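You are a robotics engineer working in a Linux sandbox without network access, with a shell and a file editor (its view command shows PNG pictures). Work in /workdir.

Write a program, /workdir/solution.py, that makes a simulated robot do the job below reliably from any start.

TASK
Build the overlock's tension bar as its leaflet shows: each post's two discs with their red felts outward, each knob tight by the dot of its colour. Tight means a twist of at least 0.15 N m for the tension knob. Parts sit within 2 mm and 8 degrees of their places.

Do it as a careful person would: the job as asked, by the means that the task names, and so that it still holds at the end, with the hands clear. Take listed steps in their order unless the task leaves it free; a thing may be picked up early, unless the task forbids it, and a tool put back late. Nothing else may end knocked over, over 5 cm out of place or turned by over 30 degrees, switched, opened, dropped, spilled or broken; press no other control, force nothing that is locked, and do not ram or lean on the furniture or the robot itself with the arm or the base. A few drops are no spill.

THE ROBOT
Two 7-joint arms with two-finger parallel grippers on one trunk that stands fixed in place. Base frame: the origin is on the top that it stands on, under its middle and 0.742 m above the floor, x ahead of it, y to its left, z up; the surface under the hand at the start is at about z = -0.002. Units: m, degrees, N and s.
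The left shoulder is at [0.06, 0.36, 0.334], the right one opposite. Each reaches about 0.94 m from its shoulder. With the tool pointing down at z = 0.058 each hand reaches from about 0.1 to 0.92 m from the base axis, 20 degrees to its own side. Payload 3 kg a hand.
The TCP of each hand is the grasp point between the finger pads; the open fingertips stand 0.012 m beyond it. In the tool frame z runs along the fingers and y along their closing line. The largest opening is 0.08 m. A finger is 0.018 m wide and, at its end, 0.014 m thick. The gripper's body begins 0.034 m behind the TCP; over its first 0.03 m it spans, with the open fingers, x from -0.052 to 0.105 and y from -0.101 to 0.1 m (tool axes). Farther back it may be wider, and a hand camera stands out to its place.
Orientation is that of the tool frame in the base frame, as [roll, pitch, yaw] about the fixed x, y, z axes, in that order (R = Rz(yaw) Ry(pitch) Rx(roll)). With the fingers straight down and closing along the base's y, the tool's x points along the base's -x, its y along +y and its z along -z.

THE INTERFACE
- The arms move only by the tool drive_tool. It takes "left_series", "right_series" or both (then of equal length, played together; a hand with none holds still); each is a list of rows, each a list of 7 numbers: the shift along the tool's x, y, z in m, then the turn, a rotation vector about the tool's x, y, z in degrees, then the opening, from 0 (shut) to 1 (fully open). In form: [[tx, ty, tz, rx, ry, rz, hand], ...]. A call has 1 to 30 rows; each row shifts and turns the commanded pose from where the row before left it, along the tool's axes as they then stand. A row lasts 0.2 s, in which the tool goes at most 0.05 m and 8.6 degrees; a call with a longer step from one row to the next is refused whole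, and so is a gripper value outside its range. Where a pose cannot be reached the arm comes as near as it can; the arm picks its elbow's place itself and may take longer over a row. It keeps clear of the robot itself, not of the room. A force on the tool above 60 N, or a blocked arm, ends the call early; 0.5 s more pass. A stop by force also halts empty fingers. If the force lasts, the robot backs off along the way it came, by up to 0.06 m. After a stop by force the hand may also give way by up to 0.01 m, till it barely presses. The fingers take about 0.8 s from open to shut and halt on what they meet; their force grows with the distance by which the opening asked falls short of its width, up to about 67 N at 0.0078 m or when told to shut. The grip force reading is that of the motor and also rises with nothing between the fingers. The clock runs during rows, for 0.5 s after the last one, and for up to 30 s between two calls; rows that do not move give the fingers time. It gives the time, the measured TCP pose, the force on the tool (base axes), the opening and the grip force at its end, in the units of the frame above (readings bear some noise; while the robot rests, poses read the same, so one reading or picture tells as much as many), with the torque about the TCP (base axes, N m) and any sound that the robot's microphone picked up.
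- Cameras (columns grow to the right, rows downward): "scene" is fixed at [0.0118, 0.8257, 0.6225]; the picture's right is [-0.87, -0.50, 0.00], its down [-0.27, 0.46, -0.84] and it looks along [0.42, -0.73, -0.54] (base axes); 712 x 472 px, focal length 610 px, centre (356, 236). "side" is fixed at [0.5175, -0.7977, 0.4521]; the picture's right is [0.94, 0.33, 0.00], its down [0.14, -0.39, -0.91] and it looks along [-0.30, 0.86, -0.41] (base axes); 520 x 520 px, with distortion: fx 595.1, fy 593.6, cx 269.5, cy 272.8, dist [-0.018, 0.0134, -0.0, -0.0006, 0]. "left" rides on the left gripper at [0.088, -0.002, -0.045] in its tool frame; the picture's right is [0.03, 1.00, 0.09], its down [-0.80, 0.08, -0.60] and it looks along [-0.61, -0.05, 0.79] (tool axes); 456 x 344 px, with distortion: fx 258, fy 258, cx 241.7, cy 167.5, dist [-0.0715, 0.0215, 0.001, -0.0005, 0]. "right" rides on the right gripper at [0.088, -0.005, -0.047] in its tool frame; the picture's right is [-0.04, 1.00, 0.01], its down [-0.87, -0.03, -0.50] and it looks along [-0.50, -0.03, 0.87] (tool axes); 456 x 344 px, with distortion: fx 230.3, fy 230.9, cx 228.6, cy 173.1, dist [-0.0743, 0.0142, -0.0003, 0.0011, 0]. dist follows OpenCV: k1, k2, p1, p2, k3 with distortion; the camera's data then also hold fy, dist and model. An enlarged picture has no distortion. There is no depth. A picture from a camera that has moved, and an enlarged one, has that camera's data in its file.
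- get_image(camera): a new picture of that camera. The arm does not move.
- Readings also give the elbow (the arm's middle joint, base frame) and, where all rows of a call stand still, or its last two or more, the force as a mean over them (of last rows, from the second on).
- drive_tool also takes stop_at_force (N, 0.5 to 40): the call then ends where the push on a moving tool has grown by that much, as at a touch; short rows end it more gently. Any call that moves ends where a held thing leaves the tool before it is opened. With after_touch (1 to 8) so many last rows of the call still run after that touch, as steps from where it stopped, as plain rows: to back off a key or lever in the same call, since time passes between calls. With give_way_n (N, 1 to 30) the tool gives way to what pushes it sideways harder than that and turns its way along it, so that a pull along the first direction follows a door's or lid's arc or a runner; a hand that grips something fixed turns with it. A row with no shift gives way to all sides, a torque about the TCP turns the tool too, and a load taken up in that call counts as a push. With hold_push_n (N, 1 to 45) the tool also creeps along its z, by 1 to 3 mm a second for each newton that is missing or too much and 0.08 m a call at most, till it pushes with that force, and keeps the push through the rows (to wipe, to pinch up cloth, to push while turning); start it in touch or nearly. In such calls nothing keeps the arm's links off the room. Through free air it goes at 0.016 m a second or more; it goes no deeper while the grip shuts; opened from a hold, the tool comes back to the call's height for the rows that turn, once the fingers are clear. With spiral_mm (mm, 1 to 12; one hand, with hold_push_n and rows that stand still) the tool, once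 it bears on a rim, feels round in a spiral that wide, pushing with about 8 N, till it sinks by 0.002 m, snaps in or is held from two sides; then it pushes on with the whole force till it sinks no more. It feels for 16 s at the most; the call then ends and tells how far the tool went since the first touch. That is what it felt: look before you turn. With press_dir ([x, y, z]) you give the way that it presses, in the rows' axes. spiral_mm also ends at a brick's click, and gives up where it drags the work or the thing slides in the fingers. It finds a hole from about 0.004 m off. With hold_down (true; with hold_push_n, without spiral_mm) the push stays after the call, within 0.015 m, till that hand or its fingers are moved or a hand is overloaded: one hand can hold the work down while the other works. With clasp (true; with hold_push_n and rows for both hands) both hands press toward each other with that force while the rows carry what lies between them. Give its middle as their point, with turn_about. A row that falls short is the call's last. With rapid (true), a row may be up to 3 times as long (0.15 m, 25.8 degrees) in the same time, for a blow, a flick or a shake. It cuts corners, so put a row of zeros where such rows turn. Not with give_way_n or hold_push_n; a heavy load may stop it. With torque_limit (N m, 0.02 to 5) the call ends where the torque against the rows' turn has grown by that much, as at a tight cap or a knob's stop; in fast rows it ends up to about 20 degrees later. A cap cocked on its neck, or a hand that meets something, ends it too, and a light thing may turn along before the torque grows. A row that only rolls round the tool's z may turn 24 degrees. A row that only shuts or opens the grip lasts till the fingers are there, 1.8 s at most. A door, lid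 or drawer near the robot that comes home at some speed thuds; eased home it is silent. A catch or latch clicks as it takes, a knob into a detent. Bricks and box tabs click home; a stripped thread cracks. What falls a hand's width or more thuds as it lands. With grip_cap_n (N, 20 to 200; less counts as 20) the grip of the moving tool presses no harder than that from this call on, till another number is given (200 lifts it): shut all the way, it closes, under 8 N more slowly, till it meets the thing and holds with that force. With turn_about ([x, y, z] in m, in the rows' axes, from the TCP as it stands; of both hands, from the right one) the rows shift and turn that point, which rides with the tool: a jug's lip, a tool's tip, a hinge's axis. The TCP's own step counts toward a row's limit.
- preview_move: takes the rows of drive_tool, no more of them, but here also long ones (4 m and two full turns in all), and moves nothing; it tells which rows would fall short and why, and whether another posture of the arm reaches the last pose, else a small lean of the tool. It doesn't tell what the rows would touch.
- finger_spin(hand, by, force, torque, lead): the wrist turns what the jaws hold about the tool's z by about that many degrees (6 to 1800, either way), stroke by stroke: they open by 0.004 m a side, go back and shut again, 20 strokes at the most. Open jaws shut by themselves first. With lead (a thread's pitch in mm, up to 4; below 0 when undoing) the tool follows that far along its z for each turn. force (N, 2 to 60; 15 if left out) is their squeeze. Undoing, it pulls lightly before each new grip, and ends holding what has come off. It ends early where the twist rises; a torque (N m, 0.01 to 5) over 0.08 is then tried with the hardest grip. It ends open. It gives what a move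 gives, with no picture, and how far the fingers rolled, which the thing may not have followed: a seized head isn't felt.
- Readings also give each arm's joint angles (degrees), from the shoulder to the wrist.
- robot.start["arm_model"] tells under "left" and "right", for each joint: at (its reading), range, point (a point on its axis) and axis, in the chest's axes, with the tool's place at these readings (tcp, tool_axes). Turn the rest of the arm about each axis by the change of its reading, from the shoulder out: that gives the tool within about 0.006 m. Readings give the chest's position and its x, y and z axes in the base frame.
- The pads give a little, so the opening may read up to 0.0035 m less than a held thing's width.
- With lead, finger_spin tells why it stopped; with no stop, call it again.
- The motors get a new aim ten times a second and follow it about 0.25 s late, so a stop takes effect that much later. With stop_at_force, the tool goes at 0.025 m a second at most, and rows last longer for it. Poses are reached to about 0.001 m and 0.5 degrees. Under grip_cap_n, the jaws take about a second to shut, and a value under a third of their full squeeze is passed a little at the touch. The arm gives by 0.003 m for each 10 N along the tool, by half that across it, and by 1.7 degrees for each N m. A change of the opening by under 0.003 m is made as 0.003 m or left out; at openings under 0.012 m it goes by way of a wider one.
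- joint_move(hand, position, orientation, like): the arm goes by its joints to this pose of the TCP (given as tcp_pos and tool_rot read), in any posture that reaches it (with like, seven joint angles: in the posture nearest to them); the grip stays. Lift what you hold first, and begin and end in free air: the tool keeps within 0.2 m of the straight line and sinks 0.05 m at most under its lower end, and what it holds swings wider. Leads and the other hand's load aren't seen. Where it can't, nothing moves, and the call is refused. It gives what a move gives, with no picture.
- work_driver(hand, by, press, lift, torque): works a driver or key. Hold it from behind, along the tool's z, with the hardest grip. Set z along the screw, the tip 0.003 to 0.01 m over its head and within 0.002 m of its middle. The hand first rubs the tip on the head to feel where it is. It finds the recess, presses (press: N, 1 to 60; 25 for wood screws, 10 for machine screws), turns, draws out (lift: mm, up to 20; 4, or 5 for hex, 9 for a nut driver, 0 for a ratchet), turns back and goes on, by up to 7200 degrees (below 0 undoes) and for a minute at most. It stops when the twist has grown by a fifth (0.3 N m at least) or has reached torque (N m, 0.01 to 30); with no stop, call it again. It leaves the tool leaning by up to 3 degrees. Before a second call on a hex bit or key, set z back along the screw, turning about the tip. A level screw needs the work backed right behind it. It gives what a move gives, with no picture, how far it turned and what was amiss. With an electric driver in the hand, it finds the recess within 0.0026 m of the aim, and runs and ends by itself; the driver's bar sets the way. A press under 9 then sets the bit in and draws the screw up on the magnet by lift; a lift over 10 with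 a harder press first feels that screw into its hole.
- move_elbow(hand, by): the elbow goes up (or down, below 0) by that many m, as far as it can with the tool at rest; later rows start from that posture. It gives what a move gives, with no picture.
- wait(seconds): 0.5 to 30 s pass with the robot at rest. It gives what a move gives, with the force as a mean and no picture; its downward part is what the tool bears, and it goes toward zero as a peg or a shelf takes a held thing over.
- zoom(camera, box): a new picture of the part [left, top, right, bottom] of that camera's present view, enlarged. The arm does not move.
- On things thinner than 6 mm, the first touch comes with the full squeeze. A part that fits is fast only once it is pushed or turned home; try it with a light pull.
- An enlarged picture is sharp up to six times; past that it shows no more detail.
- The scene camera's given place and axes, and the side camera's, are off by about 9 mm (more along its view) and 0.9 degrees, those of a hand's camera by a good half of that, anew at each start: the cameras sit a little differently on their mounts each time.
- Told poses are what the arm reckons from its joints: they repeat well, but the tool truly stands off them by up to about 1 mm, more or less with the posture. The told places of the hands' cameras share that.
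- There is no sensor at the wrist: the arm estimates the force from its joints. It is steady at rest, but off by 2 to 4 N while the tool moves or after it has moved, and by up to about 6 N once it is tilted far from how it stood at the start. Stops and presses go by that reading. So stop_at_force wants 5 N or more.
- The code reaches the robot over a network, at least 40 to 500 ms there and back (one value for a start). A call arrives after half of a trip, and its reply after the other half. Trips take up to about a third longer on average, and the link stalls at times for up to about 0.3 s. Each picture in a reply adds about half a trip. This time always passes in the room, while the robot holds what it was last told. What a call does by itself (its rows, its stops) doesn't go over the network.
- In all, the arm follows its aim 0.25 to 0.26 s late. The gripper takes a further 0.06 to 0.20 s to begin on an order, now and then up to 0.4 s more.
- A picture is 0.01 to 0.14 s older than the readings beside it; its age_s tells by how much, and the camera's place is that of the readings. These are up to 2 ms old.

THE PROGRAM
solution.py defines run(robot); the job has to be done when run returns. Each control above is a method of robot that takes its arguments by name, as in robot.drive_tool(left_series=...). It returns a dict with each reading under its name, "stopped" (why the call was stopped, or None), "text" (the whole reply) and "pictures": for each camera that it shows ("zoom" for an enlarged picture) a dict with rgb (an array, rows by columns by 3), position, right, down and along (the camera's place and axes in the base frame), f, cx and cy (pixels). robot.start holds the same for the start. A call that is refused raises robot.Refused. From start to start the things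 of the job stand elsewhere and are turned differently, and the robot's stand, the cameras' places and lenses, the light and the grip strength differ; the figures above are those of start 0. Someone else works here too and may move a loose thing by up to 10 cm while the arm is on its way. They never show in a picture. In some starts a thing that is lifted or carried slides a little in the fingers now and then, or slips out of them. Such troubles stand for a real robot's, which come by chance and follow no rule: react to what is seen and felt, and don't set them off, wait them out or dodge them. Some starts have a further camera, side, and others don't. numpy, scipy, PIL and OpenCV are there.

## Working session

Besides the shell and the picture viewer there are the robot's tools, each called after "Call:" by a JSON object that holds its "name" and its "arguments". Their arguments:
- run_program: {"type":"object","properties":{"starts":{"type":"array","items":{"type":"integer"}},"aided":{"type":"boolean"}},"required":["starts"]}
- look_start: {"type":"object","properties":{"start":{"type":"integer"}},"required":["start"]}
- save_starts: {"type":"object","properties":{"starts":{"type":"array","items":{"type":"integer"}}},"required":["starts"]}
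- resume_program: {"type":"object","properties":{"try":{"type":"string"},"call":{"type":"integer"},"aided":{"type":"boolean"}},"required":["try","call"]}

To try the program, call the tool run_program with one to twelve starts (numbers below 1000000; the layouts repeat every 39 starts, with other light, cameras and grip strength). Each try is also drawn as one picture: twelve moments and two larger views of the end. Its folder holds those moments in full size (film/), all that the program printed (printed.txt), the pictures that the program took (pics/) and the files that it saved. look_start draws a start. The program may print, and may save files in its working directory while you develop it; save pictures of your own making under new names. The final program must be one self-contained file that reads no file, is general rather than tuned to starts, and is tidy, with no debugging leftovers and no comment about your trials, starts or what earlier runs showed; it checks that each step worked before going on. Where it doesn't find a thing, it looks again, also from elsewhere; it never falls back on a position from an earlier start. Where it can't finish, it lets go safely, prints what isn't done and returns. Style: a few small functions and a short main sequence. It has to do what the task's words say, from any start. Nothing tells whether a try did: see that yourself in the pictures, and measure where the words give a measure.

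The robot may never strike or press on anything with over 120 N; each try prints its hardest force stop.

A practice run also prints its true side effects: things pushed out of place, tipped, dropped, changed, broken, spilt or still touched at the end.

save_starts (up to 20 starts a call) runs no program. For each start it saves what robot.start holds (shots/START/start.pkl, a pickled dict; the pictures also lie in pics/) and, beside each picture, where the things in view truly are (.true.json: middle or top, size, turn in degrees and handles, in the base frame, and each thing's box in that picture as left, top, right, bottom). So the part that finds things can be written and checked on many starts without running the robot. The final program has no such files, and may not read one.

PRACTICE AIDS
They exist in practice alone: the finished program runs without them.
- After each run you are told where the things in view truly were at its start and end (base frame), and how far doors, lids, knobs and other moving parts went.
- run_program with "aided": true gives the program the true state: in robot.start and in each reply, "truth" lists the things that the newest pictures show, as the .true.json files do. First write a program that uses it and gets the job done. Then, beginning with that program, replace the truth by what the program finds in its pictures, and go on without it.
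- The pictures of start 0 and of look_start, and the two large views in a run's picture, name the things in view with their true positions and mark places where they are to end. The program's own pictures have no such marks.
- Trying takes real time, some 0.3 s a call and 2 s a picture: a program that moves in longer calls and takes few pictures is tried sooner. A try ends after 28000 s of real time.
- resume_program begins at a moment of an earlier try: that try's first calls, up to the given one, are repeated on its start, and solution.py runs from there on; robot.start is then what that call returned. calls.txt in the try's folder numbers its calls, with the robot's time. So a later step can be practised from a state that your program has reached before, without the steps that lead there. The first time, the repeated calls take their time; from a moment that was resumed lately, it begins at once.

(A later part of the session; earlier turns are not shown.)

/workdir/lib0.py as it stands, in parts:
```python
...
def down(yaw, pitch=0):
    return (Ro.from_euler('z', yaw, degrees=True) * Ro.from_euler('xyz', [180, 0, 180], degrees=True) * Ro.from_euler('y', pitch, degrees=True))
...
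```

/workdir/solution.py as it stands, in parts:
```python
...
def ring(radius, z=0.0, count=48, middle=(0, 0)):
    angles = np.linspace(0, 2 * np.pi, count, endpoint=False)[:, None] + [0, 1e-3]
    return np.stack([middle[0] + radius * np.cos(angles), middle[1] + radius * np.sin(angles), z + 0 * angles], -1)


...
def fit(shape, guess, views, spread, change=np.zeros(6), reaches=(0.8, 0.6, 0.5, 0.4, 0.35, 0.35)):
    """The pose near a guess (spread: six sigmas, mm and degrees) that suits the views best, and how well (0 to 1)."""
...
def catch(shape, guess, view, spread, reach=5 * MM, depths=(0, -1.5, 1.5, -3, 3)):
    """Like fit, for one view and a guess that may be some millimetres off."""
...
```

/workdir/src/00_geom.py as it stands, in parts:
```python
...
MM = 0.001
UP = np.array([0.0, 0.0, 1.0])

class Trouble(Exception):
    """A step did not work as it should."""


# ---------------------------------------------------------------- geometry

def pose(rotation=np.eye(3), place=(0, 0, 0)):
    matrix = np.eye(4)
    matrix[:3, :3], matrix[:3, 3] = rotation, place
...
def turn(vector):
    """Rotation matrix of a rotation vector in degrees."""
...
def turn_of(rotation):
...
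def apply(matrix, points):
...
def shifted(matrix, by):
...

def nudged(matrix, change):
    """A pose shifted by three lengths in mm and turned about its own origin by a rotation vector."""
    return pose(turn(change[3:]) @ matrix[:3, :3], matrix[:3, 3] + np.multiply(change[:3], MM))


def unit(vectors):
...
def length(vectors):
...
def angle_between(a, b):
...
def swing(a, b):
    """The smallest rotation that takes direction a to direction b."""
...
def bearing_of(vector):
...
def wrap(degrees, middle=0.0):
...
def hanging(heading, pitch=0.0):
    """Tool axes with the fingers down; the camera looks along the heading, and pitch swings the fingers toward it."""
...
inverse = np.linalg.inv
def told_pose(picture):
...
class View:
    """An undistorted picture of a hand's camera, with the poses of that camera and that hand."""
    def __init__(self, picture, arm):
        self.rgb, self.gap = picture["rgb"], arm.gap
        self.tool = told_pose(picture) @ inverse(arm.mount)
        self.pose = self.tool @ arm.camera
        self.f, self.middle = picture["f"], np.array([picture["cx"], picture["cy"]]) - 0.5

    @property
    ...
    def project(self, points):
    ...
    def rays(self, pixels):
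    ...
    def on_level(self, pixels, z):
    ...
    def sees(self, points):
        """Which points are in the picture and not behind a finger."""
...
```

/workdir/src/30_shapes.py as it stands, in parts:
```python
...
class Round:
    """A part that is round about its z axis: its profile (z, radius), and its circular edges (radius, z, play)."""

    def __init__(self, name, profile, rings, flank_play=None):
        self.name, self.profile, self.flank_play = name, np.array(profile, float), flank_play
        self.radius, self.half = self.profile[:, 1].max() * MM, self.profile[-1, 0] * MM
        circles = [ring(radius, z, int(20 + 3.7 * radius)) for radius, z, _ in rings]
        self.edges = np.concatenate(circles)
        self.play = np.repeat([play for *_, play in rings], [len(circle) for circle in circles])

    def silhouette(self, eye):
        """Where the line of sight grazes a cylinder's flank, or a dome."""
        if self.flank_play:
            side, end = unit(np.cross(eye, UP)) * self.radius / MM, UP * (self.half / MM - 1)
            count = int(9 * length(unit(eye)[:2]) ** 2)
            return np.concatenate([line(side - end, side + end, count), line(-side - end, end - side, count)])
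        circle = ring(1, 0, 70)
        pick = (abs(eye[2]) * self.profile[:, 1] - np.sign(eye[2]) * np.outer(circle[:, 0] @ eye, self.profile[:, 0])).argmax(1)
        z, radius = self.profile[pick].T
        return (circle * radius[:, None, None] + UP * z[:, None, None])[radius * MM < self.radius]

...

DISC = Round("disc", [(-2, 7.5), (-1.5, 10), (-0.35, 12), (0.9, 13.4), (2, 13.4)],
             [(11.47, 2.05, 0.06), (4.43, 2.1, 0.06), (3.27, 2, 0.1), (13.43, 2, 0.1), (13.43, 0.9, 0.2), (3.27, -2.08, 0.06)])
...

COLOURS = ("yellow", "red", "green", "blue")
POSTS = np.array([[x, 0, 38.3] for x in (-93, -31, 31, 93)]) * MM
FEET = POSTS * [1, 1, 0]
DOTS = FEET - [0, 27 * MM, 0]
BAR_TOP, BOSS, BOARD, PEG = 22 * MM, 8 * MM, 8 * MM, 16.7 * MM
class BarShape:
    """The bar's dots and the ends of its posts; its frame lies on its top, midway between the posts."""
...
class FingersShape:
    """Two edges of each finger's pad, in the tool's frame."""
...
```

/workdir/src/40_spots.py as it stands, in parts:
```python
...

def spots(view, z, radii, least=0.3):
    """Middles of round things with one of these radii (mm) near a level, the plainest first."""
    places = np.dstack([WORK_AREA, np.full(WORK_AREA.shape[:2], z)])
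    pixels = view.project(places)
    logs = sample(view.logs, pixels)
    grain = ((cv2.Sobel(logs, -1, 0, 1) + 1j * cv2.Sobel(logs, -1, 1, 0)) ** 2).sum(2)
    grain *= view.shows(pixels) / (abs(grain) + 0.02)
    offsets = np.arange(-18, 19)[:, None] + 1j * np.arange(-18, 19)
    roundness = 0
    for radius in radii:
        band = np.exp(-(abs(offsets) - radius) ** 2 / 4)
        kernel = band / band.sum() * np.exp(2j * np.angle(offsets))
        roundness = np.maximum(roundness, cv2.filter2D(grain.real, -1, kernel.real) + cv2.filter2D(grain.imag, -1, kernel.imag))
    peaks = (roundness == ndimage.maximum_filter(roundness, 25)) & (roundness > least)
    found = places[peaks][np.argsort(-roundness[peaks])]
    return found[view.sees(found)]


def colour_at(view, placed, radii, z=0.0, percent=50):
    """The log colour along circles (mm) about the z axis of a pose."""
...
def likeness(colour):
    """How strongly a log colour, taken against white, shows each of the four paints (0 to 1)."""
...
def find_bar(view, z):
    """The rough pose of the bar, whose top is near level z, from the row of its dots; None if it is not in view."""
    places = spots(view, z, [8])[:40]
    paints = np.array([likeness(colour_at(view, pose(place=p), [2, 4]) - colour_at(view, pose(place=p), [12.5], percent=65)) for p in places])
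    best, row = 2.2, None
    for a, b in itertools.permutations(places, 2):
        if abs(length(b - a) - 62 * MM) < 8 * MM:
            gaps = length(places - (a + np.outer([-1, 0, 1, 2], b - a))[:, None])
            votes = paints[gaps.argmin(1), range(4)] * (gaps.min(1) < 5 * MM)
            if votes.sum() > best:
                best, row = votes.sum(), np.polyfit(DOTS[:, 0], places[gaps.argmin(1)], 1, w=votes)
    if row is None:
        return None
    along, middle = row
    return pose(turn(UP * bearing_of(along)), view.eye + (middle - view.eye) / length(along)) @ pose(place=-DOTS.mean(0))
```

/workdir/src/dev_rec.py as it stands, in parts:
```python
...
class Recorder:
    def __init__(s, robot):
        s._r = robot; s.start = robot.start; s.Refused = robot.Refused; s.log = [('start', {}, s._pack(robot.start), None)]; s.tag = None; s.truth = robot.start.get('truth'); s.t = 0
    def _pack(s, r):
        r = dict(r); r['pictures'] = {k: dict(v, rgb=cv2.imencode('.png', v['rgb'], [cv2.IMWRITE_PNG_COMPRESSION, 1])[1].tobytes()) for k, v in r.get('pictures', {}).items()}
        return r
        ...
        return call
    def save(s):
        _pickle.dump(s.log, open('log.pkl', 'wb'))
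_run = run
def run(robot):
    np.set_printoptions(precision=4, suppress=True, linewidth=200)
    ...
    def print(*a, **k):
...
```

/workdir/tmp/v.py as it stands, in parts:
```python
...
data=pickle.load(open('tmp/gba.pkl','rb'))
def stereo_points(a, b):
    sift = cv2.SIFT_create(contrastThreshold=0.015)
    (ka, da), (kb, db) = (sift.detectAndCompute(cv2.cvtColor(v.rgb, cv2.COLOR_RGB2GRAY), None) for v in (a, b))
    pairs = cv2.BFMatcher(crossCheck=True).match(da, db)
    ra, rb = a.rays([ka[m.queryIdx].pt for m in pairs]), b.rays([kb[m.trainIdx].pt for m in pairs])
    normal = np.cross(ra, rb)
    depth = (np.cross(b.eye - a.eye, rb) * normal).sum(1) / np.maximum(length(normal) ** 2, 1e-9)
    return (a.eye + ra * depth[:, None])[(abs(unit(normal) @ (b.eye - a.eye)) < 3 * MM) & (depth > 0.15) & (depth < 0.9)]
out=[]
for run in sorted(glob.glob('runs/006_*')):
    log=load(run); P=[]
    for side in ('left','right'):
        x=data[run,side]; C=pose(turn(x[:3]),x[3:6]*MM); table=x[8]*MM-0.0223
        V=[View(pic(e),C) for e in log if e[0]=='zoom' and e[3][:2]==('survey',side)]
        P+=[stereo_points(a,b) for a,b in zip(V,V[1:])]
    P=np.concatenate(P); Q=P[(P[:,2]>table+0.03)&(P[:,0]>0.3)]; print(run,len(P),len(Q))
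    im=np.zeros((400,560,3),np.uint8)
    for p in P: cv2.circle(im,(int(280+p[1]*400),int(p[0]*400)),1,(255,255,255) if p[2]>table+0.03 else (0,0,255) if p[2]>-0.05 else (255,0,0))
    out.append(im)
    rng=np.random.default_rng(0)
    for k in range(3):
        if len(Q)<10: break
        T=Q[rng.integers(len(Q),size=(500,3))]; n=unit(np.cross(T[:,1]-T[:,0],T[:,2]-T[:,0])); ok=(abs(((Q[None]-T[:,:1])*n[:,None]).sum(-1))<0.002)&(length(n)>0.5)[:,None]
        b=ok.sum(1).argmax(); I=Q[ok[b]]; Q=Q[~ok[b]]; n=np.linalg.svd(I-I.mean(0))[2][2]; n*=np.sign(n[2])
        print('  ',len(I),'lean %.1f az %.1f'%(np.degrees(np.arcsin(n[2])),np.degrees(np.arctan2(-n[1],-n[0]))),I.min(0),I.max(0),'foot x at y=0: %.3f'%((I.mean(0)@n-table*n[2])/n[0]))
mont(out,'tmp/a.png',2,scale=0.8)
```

View /workdir/tmp/a.png

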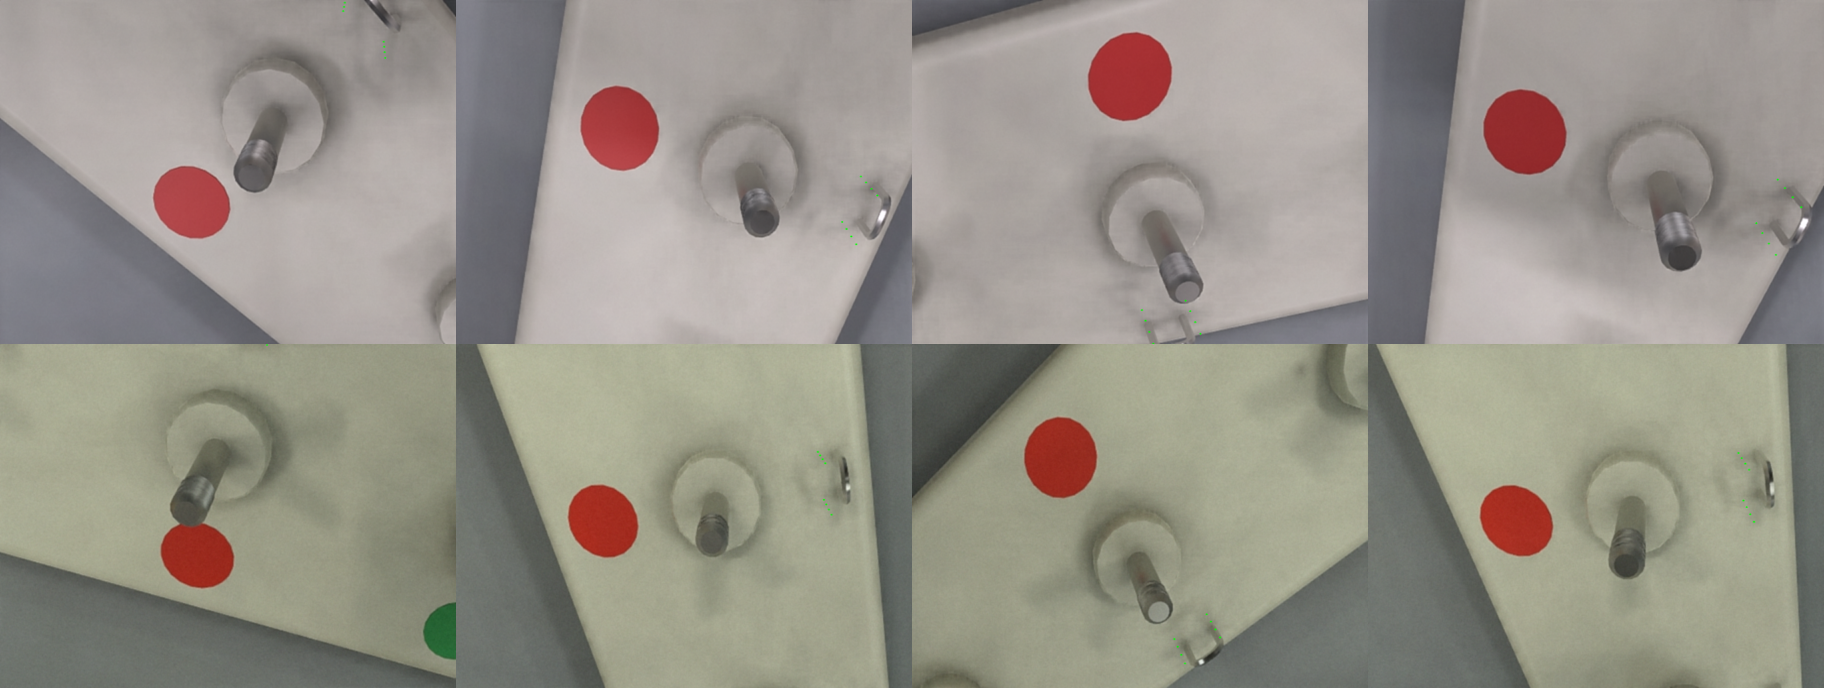

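```bash
cd /workdir && python3 - <<'E'
s=open('src/00_geom.py').read()
s=s.replace('''        self.rgb, self.gap = picture["rgb"], arm.gap
        self.tool = told_pose(picture) @ inverse(arm.mount)
        self.pose = self.tool @ arm.camera
        self.f, self.middle = picture["f"], np.array([picture["cx"], picture["cy"]]) - 0.5
''','''        self.rgb, self.arm, self.gap = picture["rgb"], arm, arm.gap
        self.tool = told_pose(picture) @ inverse(arm.mount)
        self.f, self.middle = picture["f"], np.array([picture["cx"], picture["cy"]]) - 0.5

    @property
    def pose(self):
        return self.tool @ self.arm.camera
''')
s=s.replace('''def nudged(''','''def raised(matrix, height):
    return shifted(matrix, UP * max(height - matrix[2, 3], 0))


def nudged(''')
s=s.replace('''class Trouble(Exception):
    """A step did not work as it should."""
''','''class Trouble(Exception):
    """A step did not work as it should."""


def require(condition, complaint):
    if not condition:
        raise Trouble(complaint)
''')
open('src/00_geom.py','w').write(s)
s=open('src/30_shapes.py').read()
a=s.index('DISC = Round'); b=s.index('COLOURS = (')
s=s[:a]+'''FELT_UP = Round([(-2, 7.5), (-1.5, 10), (-0.35, 12), (0.9, 13.4), (2, 13.4)],
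                [(11.47, 2.05, 0.06), (4.43, 2.1, 0.06), (3.27, 2, 0.1), (13.43, 2, 0.1), (13.43, 0.9, 0.2), (3.27, -2.08, 0.06)])
DOME_UP = FELT_UP.flipped()
SPRING = Round([(-8, 8.9), (8, 8.9)],
               [(radius, z * end, play) for end in (-1, 1) for radius, z, play in [(8.95, 8, 0.1), (3.24, 8, 0.1), (8.95, 6, 0.2)]], 0.7)
KNOB = Round([(-9, 13.1), (9, 13.1)], [(7.45, 9.5, 0.15), (13.15, 9, 0.4), (13.15, -8.8, 0.4), (3.3, -9, 0.3)], 0.4)

'''+s[b:]
s=s.replace('''    def __init__(self, name, profile, rings, flank_play=None):
        self.name, self.profile, self.flank_play = name, np.array(profile, float), flank_play''','''    def __init__(self, profile, rings, flank_play=None):
        self.profile, self.rings, self.flank_play = np.array(profile, float), np.array(rings), flank_play''')
s=s.replace('''    def silhouette(''','''    def flipped(self):
        return Round(self.profile[::-1] * [-1, 1], self.rings * [1, -1, 1], self.flank_play)

    def silhouette(''')
open('src/30_shapes.py','w').write(s)
E
cat > src/10_arm.py <<'E'


# ---------------------------------------------------------------- one arm with its camera

FULL_GAP = 0.08
TRAVEL_HEIGHT = 0.115
NEAREST_REACH, TUCKED_REACH = 0.31, 0.28


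class Arm:
    """An arm works in its usual posture, or tucked: with the wrist turned over, to reach close to its own base."""

    def __init__(self, robot, side):
        self.robot, self.side, self.sign = robot, side, 1 if side == "left" else -1
        self.base = np.add(robot.start["chest position"], robot.start["arm_model"][side]["point"][0]) * [1, 1, 0]
        self.read(robot.start, resync=True)
        self.opening = self.gap
        self.lens = robot.get_image(camera=side)["pictures"][side]
        self.size = np.array(self.lens["rgb"].shape[1::-1])
        self.camera = self.mount = inverse(self.pose) @ told_pose(self.lens)
        self.rest = self.at(0.41, 28, 0.42, 0)
        self.white = None

    def read(self, reply, resync=False):
        """Takes in a reply's readings; returns why the arm stopped, or None."""
        rotation = Rotation.from_euler("xyz", reply[f"{self.side}_tool_rot"], degrees=True).as_matrix()
        self.pose = pose(rotation, reply[f"{self.side}_tcp_pos"])
        self.gap = reply[f"{self.side}_finger_gap"]
        self.joints = np.array(reply[f"{self.side}_joint angles"])
        stopped = reply["stopped"] or ("out of reach" if "out of reach" in reply["text"] else None)
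        if resync or stopped:
            self.aim = self.pose
        return stopped

    @property
    def place(self):
        return self.pose[:3, 3]

    @property
    def tucked(self):
        return self.joints[4] < -90

    def at(self, reach, bearing, z, heading):
        """A hanging pose; the bearing from the base, and the heading from that, count toward the arm's own side."""
        return pose(hanging((bearing + heading) * self.sign), self.base + turn(UP * bearing * self.sign) @ [reach, 0, z])

    def reach(self, tool):
        """How far the wrist is from the base's axis."""
        return length((apply(tool, [0, 0, -0.21]) - self.base)[:2])

    def middle_heading(self, tool, tucked):
        return bearing_of(tool[:3, 3] - self.base) - (195 if tucked else 45) * self.sign

    def polar(self, tool):
        """Distance, bearing and height about the base, and the heading within the wrist's range."""
        offset = tool[:3, 3] - self.base
        heading = wrap(bearing_of(tool[:, 1]) - 90, self.middle_heading(tool, self.tucked))
        return np.array([length(offset[:2]), bearing_of(offset), offset[2], heading])

    def between(self, start, goal, step, twist):
        """Poses from start to goal: short ways run straight, long ones swing round the base."""
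        a, b = self.polar(start), self.polar(goal)
        way = goal[:3, 3] - start[:3, 3]
        tilt = turn_of(turn(UP * -b[3]) @ goal[:3, :3] @ start[:3, :3].T @ turn(UP * a[3]))
        arc = length((b - a)[:3] * [1, np.radians(max(a[0], b[0])), 1])
        count = int(max(arc / step, np.hypot(b[3] - a[3], length(tilt)) / twist)) + 1
        for t in np.arange(1, count + 1) / count:
            reach, bearing, z, heading = a + (b - a) * t
            place = self.base + turn(UP * bearing) @ [reach, 0, z]
            rotation = turn(UP * heading) @ turn(tilt * t) @ turn(UP * -a[3]) @ start[:3, :3]
            yield pose(rotation, place if length(way[:2]) > 0.06 else start[:3, 3] + way * t)

    def path(self, goals, step, twist):
        poses = [self.aim]
        for goal in goals:
            poses += self.between(poses[-1], goal, step, twist)
        return poses

    def rows(self, goals, step, twist):
        poses = self.path(goals, step, twist)
        steps = [inverse(a) @ b for a, b in zip(poses, poses[1:])]
        return [np.r_[s[:3, 3], turn_of(s), np.clip(self.opening / FULL_GAP, 0, 1)].tolist() for s in steps]

    def can_reach(self, *goals):
        plans = (self.rows(goals, 0.03 * coarse, 10 * coarse) for coarse in itertools.count(1, 0.5))
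        rows = next(rows for rows in plans if len(rows) <= 30)
        return "fall short" not in self.robot.preview_move(**{f"{self.side}_series": rows})["text"]

    def move(self, *goals, step=0.04, **options):
        """Moves through poses and comes to rest; returns why the arm stopped early, or None."""
        rows = self.rows([*goals, goals[-1]], step, 8)
        self.aim = goals[-1]
        for first in range(0, len(rows), 30):
            stopped = self.read(self.robot.drive_tool(**{f"{self.side}_series": rows[first:first + 30]}, **options))
            if stopped:
                print("   stop:", stopped[:150], self.place * 1000, self.joints)  # DEV
                return stopped
        return None

    def go(self, *goals, **options):
        stopped = self.move(*goals, **options)
        require(not stopped, f"the {self.side} arm stopped: {stopped}")

    def creep(self, goal, heights):
        """Feels its way down to a pose in stages, each making up for the arm's lag; returns why it stopped, or None."""
        for height in heights:
            stopped = self.move(shifted(goal, UP * height + self.aim[:3, 3] - self.place), step=0.004, stop_at_force=8)
            print("   creep %.0f" % (height * 1000), ((self.place - goal[:3, 3] - UP * height) * 1000).round(2))  # DEV
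            if stopped:
                return stopped
        return None

    def swing_to(self, tool, like):
        """Goes by the joints to a pose, in a posture like these angles of joints 2 to 7."""
        first = -bearing_of(tool[:3, 3] - self.base) * self.sign
        angles = Rotation.from_matrix(tool[:3, :3]).as_euler("xyz", degrees=True)
        reply = self.robot.joint_move(hand=self.side, position=tool[:3, 3].tolist(), orientation=angles.tolist(), like=[float(first), *like])
        stopped = self.read(reply, resync=True)
        print("   swung", self.side, self.joints)  # DEV
        require(not stopped, f"the {self.side} arm stopped: {stopped}")

    def set_opening(self, opening):
        self.opening = opening
        self.move(self.aim)

    def zoom(self, low, high):
        box = np.clip([low, high], 0, self.size).ravel().tolist()
        return View(self.robot.zoom(camera=self.side, box=box)["pictures"]["zoom"], self)

    def overview(self):
        return self.zoom((0, 0), self.size)

    def look(self, point, radius):
        """An enlarged picture of the ball with this radius about a point."""
        local = apply(inverse(self.pose @ self.camera), point)
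        depth = max(local[2], 0.3 * length(local))
        flat = local[:2] / depth
        k1, k2 = self.lens.get("dist", [0, 0])[:2]
        pixel = flat * np.polyval([k2, k1, 1], flat @ flat) * self.lens["f"] + [self.lens["cx"], self.lens["cy"]]
        half = self.size * np.clip(radius * self.lens["f"] * length(local) / depth ** 2 / self.size[1], 1 / 12, 1 / 2)
        middle = np.clip(pixel, half, self.size - half)
        return self.zoom(middle - half, middle + half)
E
python3 - <<'E'
s=open('/workdir/src/40_spots.py').read()
s=s.replace('def spots(view, z, radii, least=0.3):','def spots(view, z, radii, least):').replace('spots(view, z, [8])[:40]','spots(view, z, [8], 0.3)[:40]')
s+='''

def stereo_points(a, b):
    """The places of the features that two views share."""
    sift = cv2.SIFT_create(contrastThreshold=0.015)
    (keys_a, looks_a), (keys_b, looks_b) = (sift.detectAndCompute(cv2.cvtColor(v.rgb, cv2.COLOR_RGB2GRAY), None) for v in (a, b))
    if not keys_a or not keys_b:
        return np.zeros((0, 3))
    pairs = cv2.BFMatcher(crossCheck=True).match(looks_a, looks_b)
    rays_a, rays_b = a.rays([keys_a[m.queryIdx].pt for m in pairs]), b.rays([keys_b[m.trainIdx].pt for m in pairs])
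    normals = np.cross(rays_a, rays_b)
    depths = (np.cross(b.eye - a.eye, rays_b) * normals).sum(1) / np.maximum(length(normals) ** 2, 1e-9)
    meet = (abs(unit(normals) @ (b.eye - a.eye)) < 3 * MM) & (depths > 0.15) & (depths < 0.9)
    return (a.eye + rays_a * depths[:, None])[meet]


def find_leaflets(views, table):
    """The plane (normal and offset) of the leaflets, which lean back by 30 degrees; None if the views don't show it."""
    points = np.concatenate([stereo_points(a, b) for a, b in zip(views, views[1:])])
    points = points[(points[:, 2] > table + 0.03) & (points[:, 0] > 0.3)]
    best, plane = 15, None
    for bearing in np.arange(-30, 30, 0.5):
        normal = turn(UP * bearing) @ turn([0, -60, 0]) @ UP
        offsets = points @ normal
        votes = np.exp(-((offsets[:, None] - offsets) / (3 * MM)) ** 2).sum(1)
        if votes.max(initial=0) > best:
            best, plane = votes.max(), (normal, offsets[votes.argmax()])
    return plane


@dataclass(eq=False)
class Part:
    shape: Round
    kind: str
    pose: np.ndarray
    score: float

    @property
    def place(self):
        return self.pose[:3, 3]

    @property
    def axis(self):
        return self.pose[:3, 2] if angle_between(self.pose[:3, 2], UP) > 6 else UP


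def kind_of(view, shape, placed):
    """Names a part by the colour of its top."""
    radii = {KNOB: [9, 10.3, 11.6], SPRING: [5, 6.3, 7.6]}.get(shape, [6, 8, 10])
    colour = colour_at(view, placed, radii, shape.half / MM, 35) - view.arm.white
    paints = likeness(colour)
    if shape is SPRING:
        return "white spring" if colour.mean() > -0.33 else "black spring"
    if shape is KNOB:
        return f"{COLOURS[paints.argmax()]} knob" if paints.max() > 0.25 else None
    if shape is FELT_UP:
        return "felt-up disc" if paints[1] > 0.4 else None
    return "dome-up disc" if paints[1] <= 0.4 else None


def identify(view, place):
    """The part near a place that explains a view best."""
    parts = []
    for shape in (FELT_UP, DOME_UP, SPRING, KNOB):
        placed, score = catch(shape, pose(place=place), view, [5, 5, 6, 2, 2, 1], 8 * MM, depths=(0,))
        parts.append(Part(shape, kind_of(view, shape, placed), placed, score))
    return max((part for part in parts if part.kind), key=lambda part: part.score)
'''
open('/workdir/src/40_spots.py','w').write(s)
E
cat > src/50_bench.py <<'E'


# ---------------------------------------------------------------- the work place, and getting about in it

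def column(place, radius, height):
    """Points on the flank of an upright cylinder."""
    levels = np.linspace(height, 0, int(height / 0.02) + 1, endpoint=False)
    return np.concatenate([ring(radius, z, int(8 + radius / 0.004))[:, 0] + place for z in levels])


def hand_boxes(opening):
    """Low and high corners of the hand's body, its plug, camera and wrist, and the fingers' tips and roots."""
    y = opening / MM / 2
    body = [[(-32, -103, -95), (32, 103, -34)], [(-52, -40, -95), (-32, 40, -34)],
            [(32, -20, -85), (110, 20, -42)], [(-55, -55, -290), (55, 55, -95)]]
    finger = np.array([[(-9, y, -8), (9, y + 17, 12)], [(-11, y, -34), (11, y + 27, -8)]])
    return np.sort(np.concatenate([body, finger, finger * [1, -1, 1]]), axis=1) * MM


class Bench:
    """What the robot knows of its work place."""

    def __init__(self, robot):
        self.robot = robot
        self.arms = [Arm(robot, side) for side in ("left", "right")]
        self.arm = self.arms[0]
        self.bar, self.bar_shape, self.leaflets = None, BarShape(), None
        self.parts, self.held, self.tried = [], None, []

    @property
    def table(self):
        return self.bar[2, 3] - BAR_TOP

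    def on_post(self, index, height):
        return apply(self.bar, FEET[index] + UP * height)

    def obstacles(self, arm, target=None):
        """Points on all that the hand has to keep clear of, but for what stands right at a target."""
        top = [(x, y, 0) for x in np.linspace(-128, 128, 27) for y in np.linspace(-43, 35, 9)]
        guides = [(x + side, 25.5, z) for x in FEET[:, 0] / MM for side in (-5, 5) for z in (8, 16)]
        things = [apply(self.bar, np.array(top + guides) * MM), column(UP * self.table, 0.075, 0.12)]
        for foot, stack in zip(apply(self.bar, FEET), self.bar_shape.stacks):
            things += [column(foot, 3 * MM, POSTS[0, 2]), column(foot, 13.5 * MM, stack)]
        things += [apply(part.pose, part.shape.edges[::5, 0] * MM) for part in self.parts]
        things += [column(other.base, 0.098 if other is arm else 0.135, 0.4) for other in self.arms]
        return np.concatenate([points for points in things if target is None or length((points - target)[:, :2]).max() > 19 * MM])

    def clearance(self, tool, opening, obstacles):
        """The hand's least distance from the obstacles, the leaflets and the boards; below 0 where they meet."""
        boxes = hand_boxes(opening)
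        local = apply(inverse(tool), obstacles)
        local = local[length(local[:, :2]) < 0.14, None]
        outside = np.maximum(boxes[:, 0] - local, local - boxes[:, 1])
        gaps = length(np.maximum(outside, 0)) + np.minimum(outside.max(-1), 0)
        corners = apply(tool, boxes[:, list(itertools.product((0, 1), repeat=3)), range(3)])
        normal, offset = self.leaflets
        return min(gaps.min(initial=1), (corners @ normal).min() - offset - 3 * MM, corners[:4, :, 2].min() - self.table - BOARD)


def holding(held, place, heading, axis=UP):
    """The tool's pose that puts a part (held: its pose in the tool) at a place, with its axis along a direction."""
    rotation = swing(UP, axis) @ swing(hanging(heading) @ held[:3, 2], UP) @ hanging(heading)
    return pose(rotation, place - rotation @ held[:3, 3])


def strain(arm, tool):
    """How awkward a pose's distance is for an arm."""
    return np.interp(arm.reach(tool), [0.15, 0.16, 0.2, NEAREST_REACH - MM, NEAREST_REACH, 0.38, 0.62, 0.77, 0.81],
                     [50, 3, 2, 2, 1, 0, 0, 2.5, 50])


def awkwardness(bench, arm, tool, opening, obstacles):
    """How badly a pose suits an arm: by its reach, its wrist's range, the room about the hand and earlier failures."""
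    twist = abs(wrap(arm.polar(tool)[3] - arm.middle_heading(tool, arm.reach(tool) < NEAREST_REACH)))
    room = bench.clearance(tool, opening, obstacles) / MM
    failures = sum(other is arm and length((old - tool)[:3, 3]) < 0.02 and length(turn_of(inverse(old) @ tool)) < 35 for other, old in bench.tried)
    return (strain(arm, tool) + np.interp(twist, [0, 110, 145, 170], [0, 0.5, 2, 50])
            + np.interp(room, [-20, 0, 2, 8], [80, 8, 2.5, 0]) + 2 * failures)


def route(bench, goal):
    """Way points for the arm in use: up, across at a height that is clear, and down to the goal."""
    arm = bench.arm
    if arm.tucked:
        outward = [unit((tool[:3, 3] - arm.base) * [1, 1, 0]) * (TUCKED_REACH - arm.polar(tool)[0]) for tool in (arm.aim, goal)]
        return [raised(shifted(tool, way), TRAVEL_HEIGHT) for tool, way in zip((arm.aim, goal), outward)] + [goal]
    obstacles = bench.obstacles(arm)
    for height in np.arange(TRAVEL_HEIGHT, 0.3, 0.03):
        ways = [raised(arm.aim, height), raised(goal, height)]
        rooms = [bench.clearance(tool, arm.opening, obstacles) for tool in (ways[0], *arm.between(*ways, 0.03, 12))]
        if min(rooms) >= min(10 * MM, rooms[0] - 3 * MM, rooms[-1] - 3 * MM):
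            break
    return ways + [goal]


def take_posture(bench, tucked):
    """Tucks or untucks the arm in use, or brings a strayed elbow back up, over the middle of the table."""
    arm = bench.arm
    inner, outer = arm.at(TUCKED_REACH, -40, TRAVEL_HEIGHT, 180), arm.at(0.33, -40, 0.19, -45)
    if tucked != arm.tucked or (not tucked and max(abs(arm.joints[[2, 4]])) > 60):
        gate = inner if arm.tucked else outer
        arm.go(*route(bench, pose(hanging(arm.polar(arm.aim)[3] - arm.polar(arm.aim)[1] - 40 * arm.sign), gate[:3, 3])))
        arm.swing_to(*((inner, [12, -5, 150, -155, -22, -45]) if tucked else (outer, [-25, 0, 168, 0, 37, -45])))


def use(bench, arm, tucked=False):
    """Sends the other arm to rest, and readies this one."""
    if bench.arm is not arm:
        park(bench)
    bench.arm = arm
    take_posture(bench, tucked)


def park(bench):
    take_posture(bench, False)
    bench.arm.go(*route(bench, bench.arm.rest))


def approach(bench, options, opening, hover):
    """Takes the best of some options (arm, pose, extra cost) that is in reach, and readies its arm."""
    obstacles = {arm: bench.obstacles(arm, tool[:3, 3]) for arm, tool in {arm: tool for arm, tool, _ in options[::-1]}.items()}
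    costs = [awkwardness(bench, arm, tool, opening, obstacles[arm]) + extra for arm, tool, extra in options]
    for index in np.argsort(costs)[:40]:
        arm, tool, _ = options[index]
        if costs[index] < 30:
            use(bench, arm, arm.reach(tool) < NEAREST_REACH)
            if arm.can_reach(*route(bench, shifted(tool, UP * hover)), tool):
                print("  option", arm.side, "cost %.1f (best %.1f) reach %.2f lean %.0f room %.1f" % (costs[index], min(costs), arm.reach(tool), angle_between(tool[:3, 2], -UP), bench.clearance(tool, opening, obstacles[arm]) * 1000), arm.polar(tool))  # DEV
                bench.tried.append((arm, tool))
                return tool
    raise Trouble("no hand can get there")
E
cat > src/60_survey.py <<'E'


# ---------------------------------------------------------------- getting to know the work place

STRIPS = (0.08, 0.24, 0.40)
COARSE_TO_FINE = (3, 2, 1, 0.6, 0.4, 0.35)


def lookout(arm, x, y, z=0.37):
    """The tool's pose in which its camera is at this place and looks nearly straight down."""
    axis = arm.camera[:3, 2]
    tool = pose(hanging(0, np.degrees(np.arctan2(-axis[0], axis[2])) - 5))
    return shifted(tool, [x, y, z] - apply(tool, arm.camera[:3, 3]))


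def sight_bar(bench):
    """The bar's pose as the arm in use sees it from where it is, with the views; None if it doesn't see it."""
    arm = bench.arm
    rough = find_bar(arm.overview(), BAR_TOP)
    if rough is None:
        return None
    views = [arm.look(apply(rough, middle), 0.03) for middle in (DOTS + POSTS) / 2]
    placed, score = fit(bench.bar_shape, rough, views, [3, 3, 3, 1, 1, 1], reaches=COARSE_TO_FINE)
    print("  bar seen", arm.side, fmt(placed), "%.2f" % score)  # DEV
    return (placed, views) if score > 0.4 else None


def seek_bar(bench):
    arm = bench.arm
    for x, y in [(0.3, 0.08), (0.25, 0), (0.33, -0.1), (0.27, 0.2)]:
        goal = lookout(arm, x, y * arm.sign)
        arm.go(*(route(bench, goal) if bench.leaflets else [goal]))
        sight = sight_bar(bench)
        if sight:
            return sight
    raise Trouble("the bar is not to be seen")


def levelled(placed):
    return pose(turn(UP * bearing_of(placed[:, 0])), placed[:3, 3])


def solve_camera(arm, sights):
    """The camera's pose in the hand that makes the sights of the bar agree; the first, far one counts less."""
    marks, first = np.r_[DOTS, POSTS], levelled(sights[0][0])
    seen = [(views[0].tool, apply(inverse(views[0].pose) @ placed, marks)) for placed, views in sights]

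    def errors(change):
        camera, bar = nudged(arm.mount, change[:6]), nudged(first, [*change[6:9], 0, 0, change[9]])
        gaps = np.array([apply(tool @ camera, points) - apply(bar, marks) for tool, points in seen]) / MM
        return np.r_[0.3 * gaps[0].ravel(), gaps[1:].ravel(), change[:3] / 20, change[3:6] / 1.5]

    return nudged(arm.mount, optimize.least_squares(errors, np.zeros(10)).x[:6])


def align_with_fingers(arm):
    """Settles the camera's height and roll in the hand, which the sights of the bar leave loose."""
    views = [arm.look(apply(arm.pose, [0.009, side * (arm.gap / 2 + 0.005), 0.008]), 0.014) for side in (-1, 1)]
    tool = views[0].tool
    fits = [fit(FingersShape(), shifted(tool, UP * dz * MM), views, [0.5, 0.5, 2, 0.01, 0.01, 0.01]) for dz in range(-3, 4)]
    placed, score = max(fits, key=lambda found: found[1])
    print("  fingers", fmt(inverse(tool) @ placed), "%.2f" % score)  # DEV
    if score > 0.6:
        arm.camera = inverse(placed) @ tool @ arm.camera


def calibrate(bench):
    """Finds the bar, and from several sights of it how the camera of the arm in use truly sits and what it sees as white."""
    arm = bench.arm
    sights = [seek_bar(bench)]
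    rough = sights[0][0]
    for twist in (45, 125, -35):
        rotation = hanging(arm.middle_heading(rough, False) + twist * arm.sign)
        arm.go(pose(rotation, rough[:3, 3] + UP * 0.16))
        sights += filter(None, [sight_bar(bench)])
    require(len(sights) > 2, "the bar is not to be seen from close by")
    placed, views = sights[-1]
    seen = inverse(views[0].pose) @ placed
    arm.camera = solve_camera(arm, sights)
    align_with_fingers(arm)
    bench.bar = levelled(views[0].pose @ seen)
    arm.white = np.median([colour_at(view, bench.bar @ pose(place=dot), [11], percent=65) for view, dot in zip(views, DOTS)], 0)
    print("CAL", arm.side, (inverse(arm.mount) @ arm.camera)[:3, 3] * 1000, turn_of(inverse(arm.mount) @ arm.camera), fmt(views[0].pose @ seen), arm.white)  # DEV
    bench.robot.keep(arm.side, (arm.camera, arm.white))  # DEV


def scan(bench, x, y, width=0.095, least=0.42):
    """Looks down from a place, and lists anew the loose parts on the strip of table that runs under it."""
    use(bench, bench.arms[0 if y > 0 else 1])
    arm = bench.arm
    arm.opening = FULL_GAP
    arm.go(*route(bench, lookout(arm, x, y)))
    view, (normal, offset) = arm.overview(), bench.leaflets
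    places = spots(view, bench.table + 0.02, [9, 13], least)
    places = places[(abs(places[:, 1] - y) < width) & (places @ normal > offset + 5 * MM)]
    places = places[length(places[:, None] - apply(bench.bar, DOTS)).min(1) > 4 * MM]
    bench.parts = [part for part in bench.parts if abs(part.place[1] - y) > width - 0.01 or not view.sees(part.place[None])[0]]
    for place in places[:20]:
        part = identify(arm.look(place, 0.025), view.on_level(view.project(place), bench.table + 0.014))
        twins = [other for other in bench.parts if length((other.place - part.place)[:2]) < 14 * MM]
        mounted = length((apply(bench.bar, FEET) - part.place)[:, :2]).min() < 18 * MM
        print("    spot", part.kind, fmt(part.pose), "%.2f" % part.score, check(bench, part))  # DEV
        if not mounted and part.score > max([0.62] + [twin.score for twin in twins]):
            bench.parts = [other for other in bench.parts if other not in twins] + [part]


def survey(bench):
    """Clears the view, and lets each arm find the bar, the leaflets and the parts on its side."""
    for arm in bench.arms:
        arm.opening = FULL_GAP
        arm.go(raised(arm.aim, arm.rest[2, 3]), arm.rest)
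    views = []
    for arm in bench.arms:
        use(bench, arm)
        for y in STRIPS[::-1]:
            arm.go(lookout(arm, 0.3, y * arm.sign))
            views.append(arm.overview())
        calibrate(bench)
        bench.leaflets = find_leaflets(views, bench.table)
        require(bench.leaflets, "the leaflets are not to be seen")
        print("LEAF", bench.leaflets)  # DEV
        for y in STRIPS:
            scan(bench, 0.3, y * arm.sign)


def find(bench, kind):
    """The loose parts of a kind; where none is known, it looks again, first nearby and then from other places."""
    strips = sorted([*STRIPS, *np.negative(STRIPS)], key=lambda y: abs(y - bench.arm.place[1]))
    scans = [(0.3, y) for y in strips] + [(x, y * stretch, 0.2, 0.33) for x, stretch in ((0.25, 0.7), (0.35, 1.15)) for y in strips]
    while not any(part.kind == kind for part in bench.parts):
        require(scans, f"no {kind} is to be seen")
        scan(bench, *scans.pop(0))
    return [part for part in bench.parts if part.kind == kind]
E
cat > src/70_work.py <<'E'


# ---------------------------------------------------------------- the steps of the job

HEADINGS = range(0, 360, 15)
SLACK = 8 * MM
POST_TOP = POSTS[0, 2]
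TWIST = 0.28


def grasps(bench, part, index):
    """The ways to take a part that is meant for a post; the fingertips stay above the pins of the boards."""
    depth = 3.5 * MM if part.shape.half < 3 * MM else 19.5 * MM - part.shape.half
    post = pose(hanging(0), bench.on_post(index, POST_TOP))
    options = []
    for arm, pitch, heading in itertools.product(bench.arms, (0, -10, -20, -30), HEADINGS):
        held = pose(hanging(0, pitch).T, [0, 0, depth - pitch * 0.09 * MM])
        tool = holding(held, part.place, heading, part.axis)
        leaning = angle_between(tool[:3, 2], -UP) * (0.5 if arm.reach(tool) < NEAREST_REACH else 0.05) - 0.1 * pitch
        options.append((arm, tool, 1.5 * strain(arm, post) + leaning + 0.3 * (arm is not bench.arm)))
    return options


def pinpoint(bench, part, views):
    """Takes another view of a loose part and refines its pose; forgets the part if it is no longer there."""
    views.append(bench.arm.look(part.place, 0.024))
    placed, score = catch(part.shape, part.pose, views[-1], [2, 2, 4, 8, 8, 1], 8 * MM, (0, -2, 2, -4, 4))
    kind = kind_of(views[-1], part.shape, placed)
    print("   seen", kind, fmt(placed), "%.2f" % score)  # DEV
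    if score < 0.6 or kind != part.kind:
        bench.parts.remove(part)
        scan(bench, 0.3, part.place[1], 0.15)
        raise Trouble("it is no longer where it was")
    part.pose = fit(part.shape, placed, views, [2, 2, 2, 5, 5, 1], reaches=COARSE_TO_FINE[1:])[0]


def pick(bench, part, index):
    """Takes a loose part between the fingers and lifts it."""
    width = 2 * part.shape.radius
    tool = approach(bench, grasps(bench, part, index), width + SLACK, 0.03)
    arm, views, offset = bench.arm, [], tool[:3, 3] - part.place
    arm.opening = width + SLACK
    arm.go(*route(bench, tool)[:-1])
    if not arm.tucked:
        pinpoint(bench, part, views)
    arm.go(pose(tool[:3, :3], part.place + offset + UP * 0.03), step=0.02)
    pinpoint(bench, part, views)
    print("   part", fmt(part.pose), check(bench, part))  # DEV
    if arm.creep(pose(tool[:3, :3], part.place + offset), (0.014, 0)):
        arm.move(shifted(arm.aim, UP * MM))
    held = inverse(arm.pose) @ part.pose
    held[1, 3] = 0
    require(held[2, 3] - part.shape.half < 9.5 * MM, "something keeps the fingers from it")
    arm.set_opening(0)
    print("   gap %.1f" % (arm.gap * 1000), arm.joints)  # DEV
    require(-4.5 * MM < arm.gap - width < 1.5 * MM, "the fingers did not close on it")
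    bench.parts.remove(part)
    bench.held = Part(part.shape, part.kind, held, part.score)
    arm.go(shifted(arm.aim, UP * 0.03), step=0.006)


def inspect_held(bench):
    """Measures anew how the part sits in the fingers."""
    arm, held = bench.arm, bench.held
    view = arm.look(apply(arm.pose, held.place), 0.018)
    placed, score = catch(held.shape, view.tool @ held.pose, view, [1, 1, 3, 6, 6, 1])
    print("   held", fmt(inverse(view.tool) @ placed), "%.2f" % score, "on bar", fmt(inverse(bench.bar) @ placed))  # DEV
    require(score > 0.5, "it is not to be seen in the fingers")
    held.pose = inverse(view.tool) @ placed


def refit_bar(bench, index):
    """Measures the bar anew about one post; if it is not where it was, finds it again and gives up this attempt."""
    near = [i for i in range(4) if abs(i - index) < 2]
    views = [bench.arm.look(apply(bench.bar, (DOTS[i] + POSTS[i]) / 2), 0.032) for i in near]
    views.append(bench.arm.look(bench.on_post(index, POST_TOP), 0.014))
    placed, score = fit(bench.bar_shape, bench.bar, views, [3, 3, 2, 0.15, 0.15, 2], reaches=COARSE_TO_FINE)
    print("   bar", (apply(placed, POSTS[index]) - apply(bench.bar, POSTS[index])) * 1000, fmt(placed), "%.2f" % score)  # DEV
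    if score < 0.45:
        take_posture(bench, False)
        bench.bar = levelled(seek_bar(bench)[0])
        raise Trouble("the bar is no longer where it was")
    bench.bar = levelled(placed @ pose(place=POSTS[index])) @ pose(place=-POSTS[index])


def seat_of(bench, shape, index):
    """The height above the bar at which the next part's middle comes to rest on a post."""
    return shape.half + (POST_TOP - 0.7 * MM if shape is KNOB else bench.bar_shape.stacks[index])


def thread(bench, index):
    """Lowers the held part over a post as far as it goes, and lets go."""
    arm, held = bench.arm, bench.held
    width, mouth, seat = 2 * held.shape.radius, POST_TOP + held.shape.half, seat_of(bench, held.shape, index)
    hover = mouth + (18 + 0.7 * angle_between(held.pose[:3, 2], -UP)) * MM
    across = bearing_of(bench.bar[:, 1])
    options = [(arm, holding(held.pose, bench.on_post(index, seat), across + twist), 1 - np.cos(np.radians(2 * twist))) for twist in HEADINGS]
    heading = arm.polar(approach(bench, options, width + SLACK, hover - seat))[3]

    def at(height):
        return holding(held.pose, bench.on_post(index, height), heading)

    arm.go(*route(bench, at(hover)))
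    refit_bar(bench, index)
    inspect_held(bench)
    arm.creep(at(mouth), np.array([9, 5, 2]) * MM)
    for _ in range(4):
        miss = (at(mouth)[:3, 3] - arm.place) * [1, 1, 0]
        if length(miss) < 0.35 * MM:
            break
        arm.go(shifted(arm.aim, 0.7 * miss - UP * 0.2 * MM))
        print("   settle", ((arm.place - at(mouth)[:3, 3]) * 1000).round(2))  # DEV
    before = held.pose
    arm.move(shifted(arm.aim, UP * (at(mouth - 3 * MM)[2, 3] - arm.place[2])), step=1.5 * MM, stop_at_force=6)
    inspect_held(bench)
    require(angle_between(before[:3, 2], held.pose[:3, 2]) < 5, "it caught on the post's end")
    if held.shape is not KNOB:
        arm.move(shifted(arm.aim, UP * (at(seat + 0.5 * MM)[2, 3] - arm.place[2])), step=0.004, stop_at_force=7)
        print("   down", ((arm.place - at(seat)[:3, 3]) * 1000).round(2))  # DEV
        require(arm.place[2] < at(mouth - 6 * MM)[2, 3], "it does not go over the post")
    arm.set_opening(width + SLACK)
    bench.held = None
    arm.go(raised(arm.aim, at(hover)[2, 3]), step=0.015)


def sight_on_post(bench, part, index, height):
    """The pose of a part that should be on a post at about this height, or None if no such part is there."""
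    guess = pose(place=bench.on_post(index, height))
    view = bench.arm.look(guess[:3, 3], 0.022)
    placed, score = catch(part.shape, guess, view, [1, 1, 3, 3, 3, 1])
    print("   on post", kind_of(view, part.shape, placed), fmt(inverse(bench.bar @ pose(place=FEET[index])) @ placed), "%.2f" % score)  # DEV
    return placed if score > 0.45 and kind_of(view, part.shape, placed) == part.kind else None


def withdraw(bench):
    """After a mishap: opens the fingers unless they still hold the part, and rises straight up."""
    arm = bench.arm
    if bench.held and arm.gap < bench.held.shape.radius:
        bench.held = None
    if not bench.held:
        arm.set_opening(max(arm.opening, min(arm.gap + SLACK, FULL_GAP)))
    arm.move(raised(arm.aim, np.interp(arm.polar(arm.aim)[0], [0.16, 0.22], [0.055, 0.1]) if arm.tucked else TRAVEL_HEIGHT), step=0.01)


def mount(bench, kind, index):
    """Puts a part of one kind on a post, and makes sure that it sits there."""
    print("MOUNT", kind, index)  # DEV
    bench.tried = []
    for _ in range(6):
        part = bench.held or min(find(bench, kind), key=lambda part: length(part.place - bench.on_post(index, 0)))
        seat = seat_of(bench, part.shape, index)
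        try:
            if not bench.held:
                pick(bench, part, index)
            thread(bench, index)
            require(sight_on_post(bench, part, index, seat) is not None, "it is not on its post")
            bench.bar_shape.stacks[index] = seat + part.shape.half
            return part
        except (Trouble, bench.robot.Refused) as trouble:
            print(f"{kind} for the {COLOURS[index]} post: {trouble}")
            withdraw(bench)
    raise Trouble("it failed again and again")


def tighten(bench, knob, index):
    """Screws a knob down until it takes the twist."""
    print("TIGHTEN", index)  # DEV
    held, opening = pose(hanging(0).T, [0, 0, 2 * MM]), 2 * KNOB.radius + 12 * MM
    place = bench.on_post(index, seat_of(bench, KNOB, index))
    tools = [holding(held, place, heading) for heading in HEADINGS]
    tool = approach(bench, [(arm, tool, 40 * max(0.52 - arm.reach(tool), 0)) for arm in bench.arms for tool in tools], opening, 0.035)
    arm, height = bench.arm, seat_of(bench, KNOB, index)
    arm.opening = opening
    arm.go(*route(bench, shifted(tool, UP * 0.035)))
    refit_bar(bench, index)
    for _ in range(8):
        placed = sight_on_post(bench, knob, index, height)
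        require(placed is not None, "it is not on its post")
        height = placed[2, 3] - bench.bar[2, 3]
        arm.creep(holding(held, placed[:3, 3], arm.polar(arm.pose)[3]), (0.022, 0) if arm.place[2] > placed[2, 3] + 0.025 else (0,))
        reply = bench.robot.finger_spin(hand=arm.side, by=720, lead=1.0, torque=TWIST)
        stopped = arm.read(reply, resync=True)
        print("   spin", arm.side, arm.place * 1000, arm.joints, extra(reply))  # DEV
        arm.set_opening(opening)
        if "torque asked for" in reply["text"]:
            sight_on_post(bench, knob, index, height)
            arm.go(shifted(arm.aim, UP * 0.035), step=0.01)
            return
    raise Trouble("it does not get tight")
E
cat > src/80_main.py <<'E'


# ---------------------------------------------------------------- the job

SPRINGS = {"yellow": "black", "red": "black", "green": "white", "blue": "white"}


def run(robot):
    bench = Bench(robot)
    survey(bench)
    print("PARTS", sorted((p.kind, round(p.score, 2)) for p in bench.parts))  # DEV
    if STOP == "survey": return  # DEV
    for layer in ("dome-up disc", "felt-up disc", "{spring} spring", "{colour} knob"):
        for index, colour in enumerate(COLOURS):
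            part = mount(bench, layer.format(spring=SPRINGS[colour], colour=colour), index)
            if part.shape is KNOB:
                tighten(bench, part, index)
    park(bench)
    print("DONE")  # DEV
E
python3 - <<'E'
s=open('/workdir/src/dev_rec.py').read()
s=s.replace("    def save(s):\n","    def keep(s, key, value): s.kept[key] = value\n    def save(s):\n        _pickle.dump(s.kept, open('kept.pkl', 'wb'))\n").replace("s.tag = None;","s.tag = None; s.kept = {};")
s=s.replace("    def _pack(s, r):\n        r = dict(r); r['pictures'] = {k: dict(v, rgb=cv2.imencode('.png', v['rgb'], [cv2.IMWRITE_PNG_COMPRESSION, 1])[1].tobytes())","    def _pack(s, r):\n        r = dict(r); r['pictures'] = {k: dict(v, rgb=cv2.imencode('.jpg', v['rgb'], [cv2.IMWRITE_JPEG_QUALITY, 96, cv2.IMWRITE_JPEG_SAMPLING_FACTOR, cv2.IMWRITE_JPEG_SAMPLING_FACTOR_444])[1].tobytes())")
s=s.replace("_run = run\n",'''def fmt(P): return '%s ax %s' % ((P[:3, 3] * 1000).round(2), np.degrees(np.arcsin(P[:2, 2])).round(1))
def extra(r): return " ".join(l for l in r["text"].split("\\n") if not l.startswith(("left", "right", "chest", "truth", "t:")))[:300]
def check(bench, part):
    T = [t for t in bench.robot.truth or [] if 'centre' in t]
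    if not T: return ''
    t = min(T, key=lambda t: length(t['centre'] - part.place)); d = (part.place - t['centre']) * 1000
    return 'TRUE %s %s %s' % (t['name'], t['tilt'], d.round(1)) if length(d[:2]) < 15 else 'TRUE none'
_run = run
''')
open('/workdir/src/dev_rec.py','w').write(s)
E
cat > build.sh <<'E'
#!/bin/bash
# build.sh dev [stop] | final
cd /workdir
if [ "$1" = final ]; then cat src/[0-9]*.py | grep -v '# DEV$' > solution.py
else (cat src/[0-9]*.py; echo "STOP = '$2'"; [ -n "$3" ] && cat $3; cat src/dev_rec.py) > solution.py; fi
python3 -m pyflakes solution.py 2>/dev/null; python3 -m py_compile solution.py && wc -l solution.py
E
chmod +x build.sh; ./build.sh dev survey; df -h /workdir | tail -1; du -sh runs/006_start0 runs/006_start0/*
```

```text
1126 solution.py
/dev/vda        252G  2.0G   80G   3% /
59M	runs/006_start0
```

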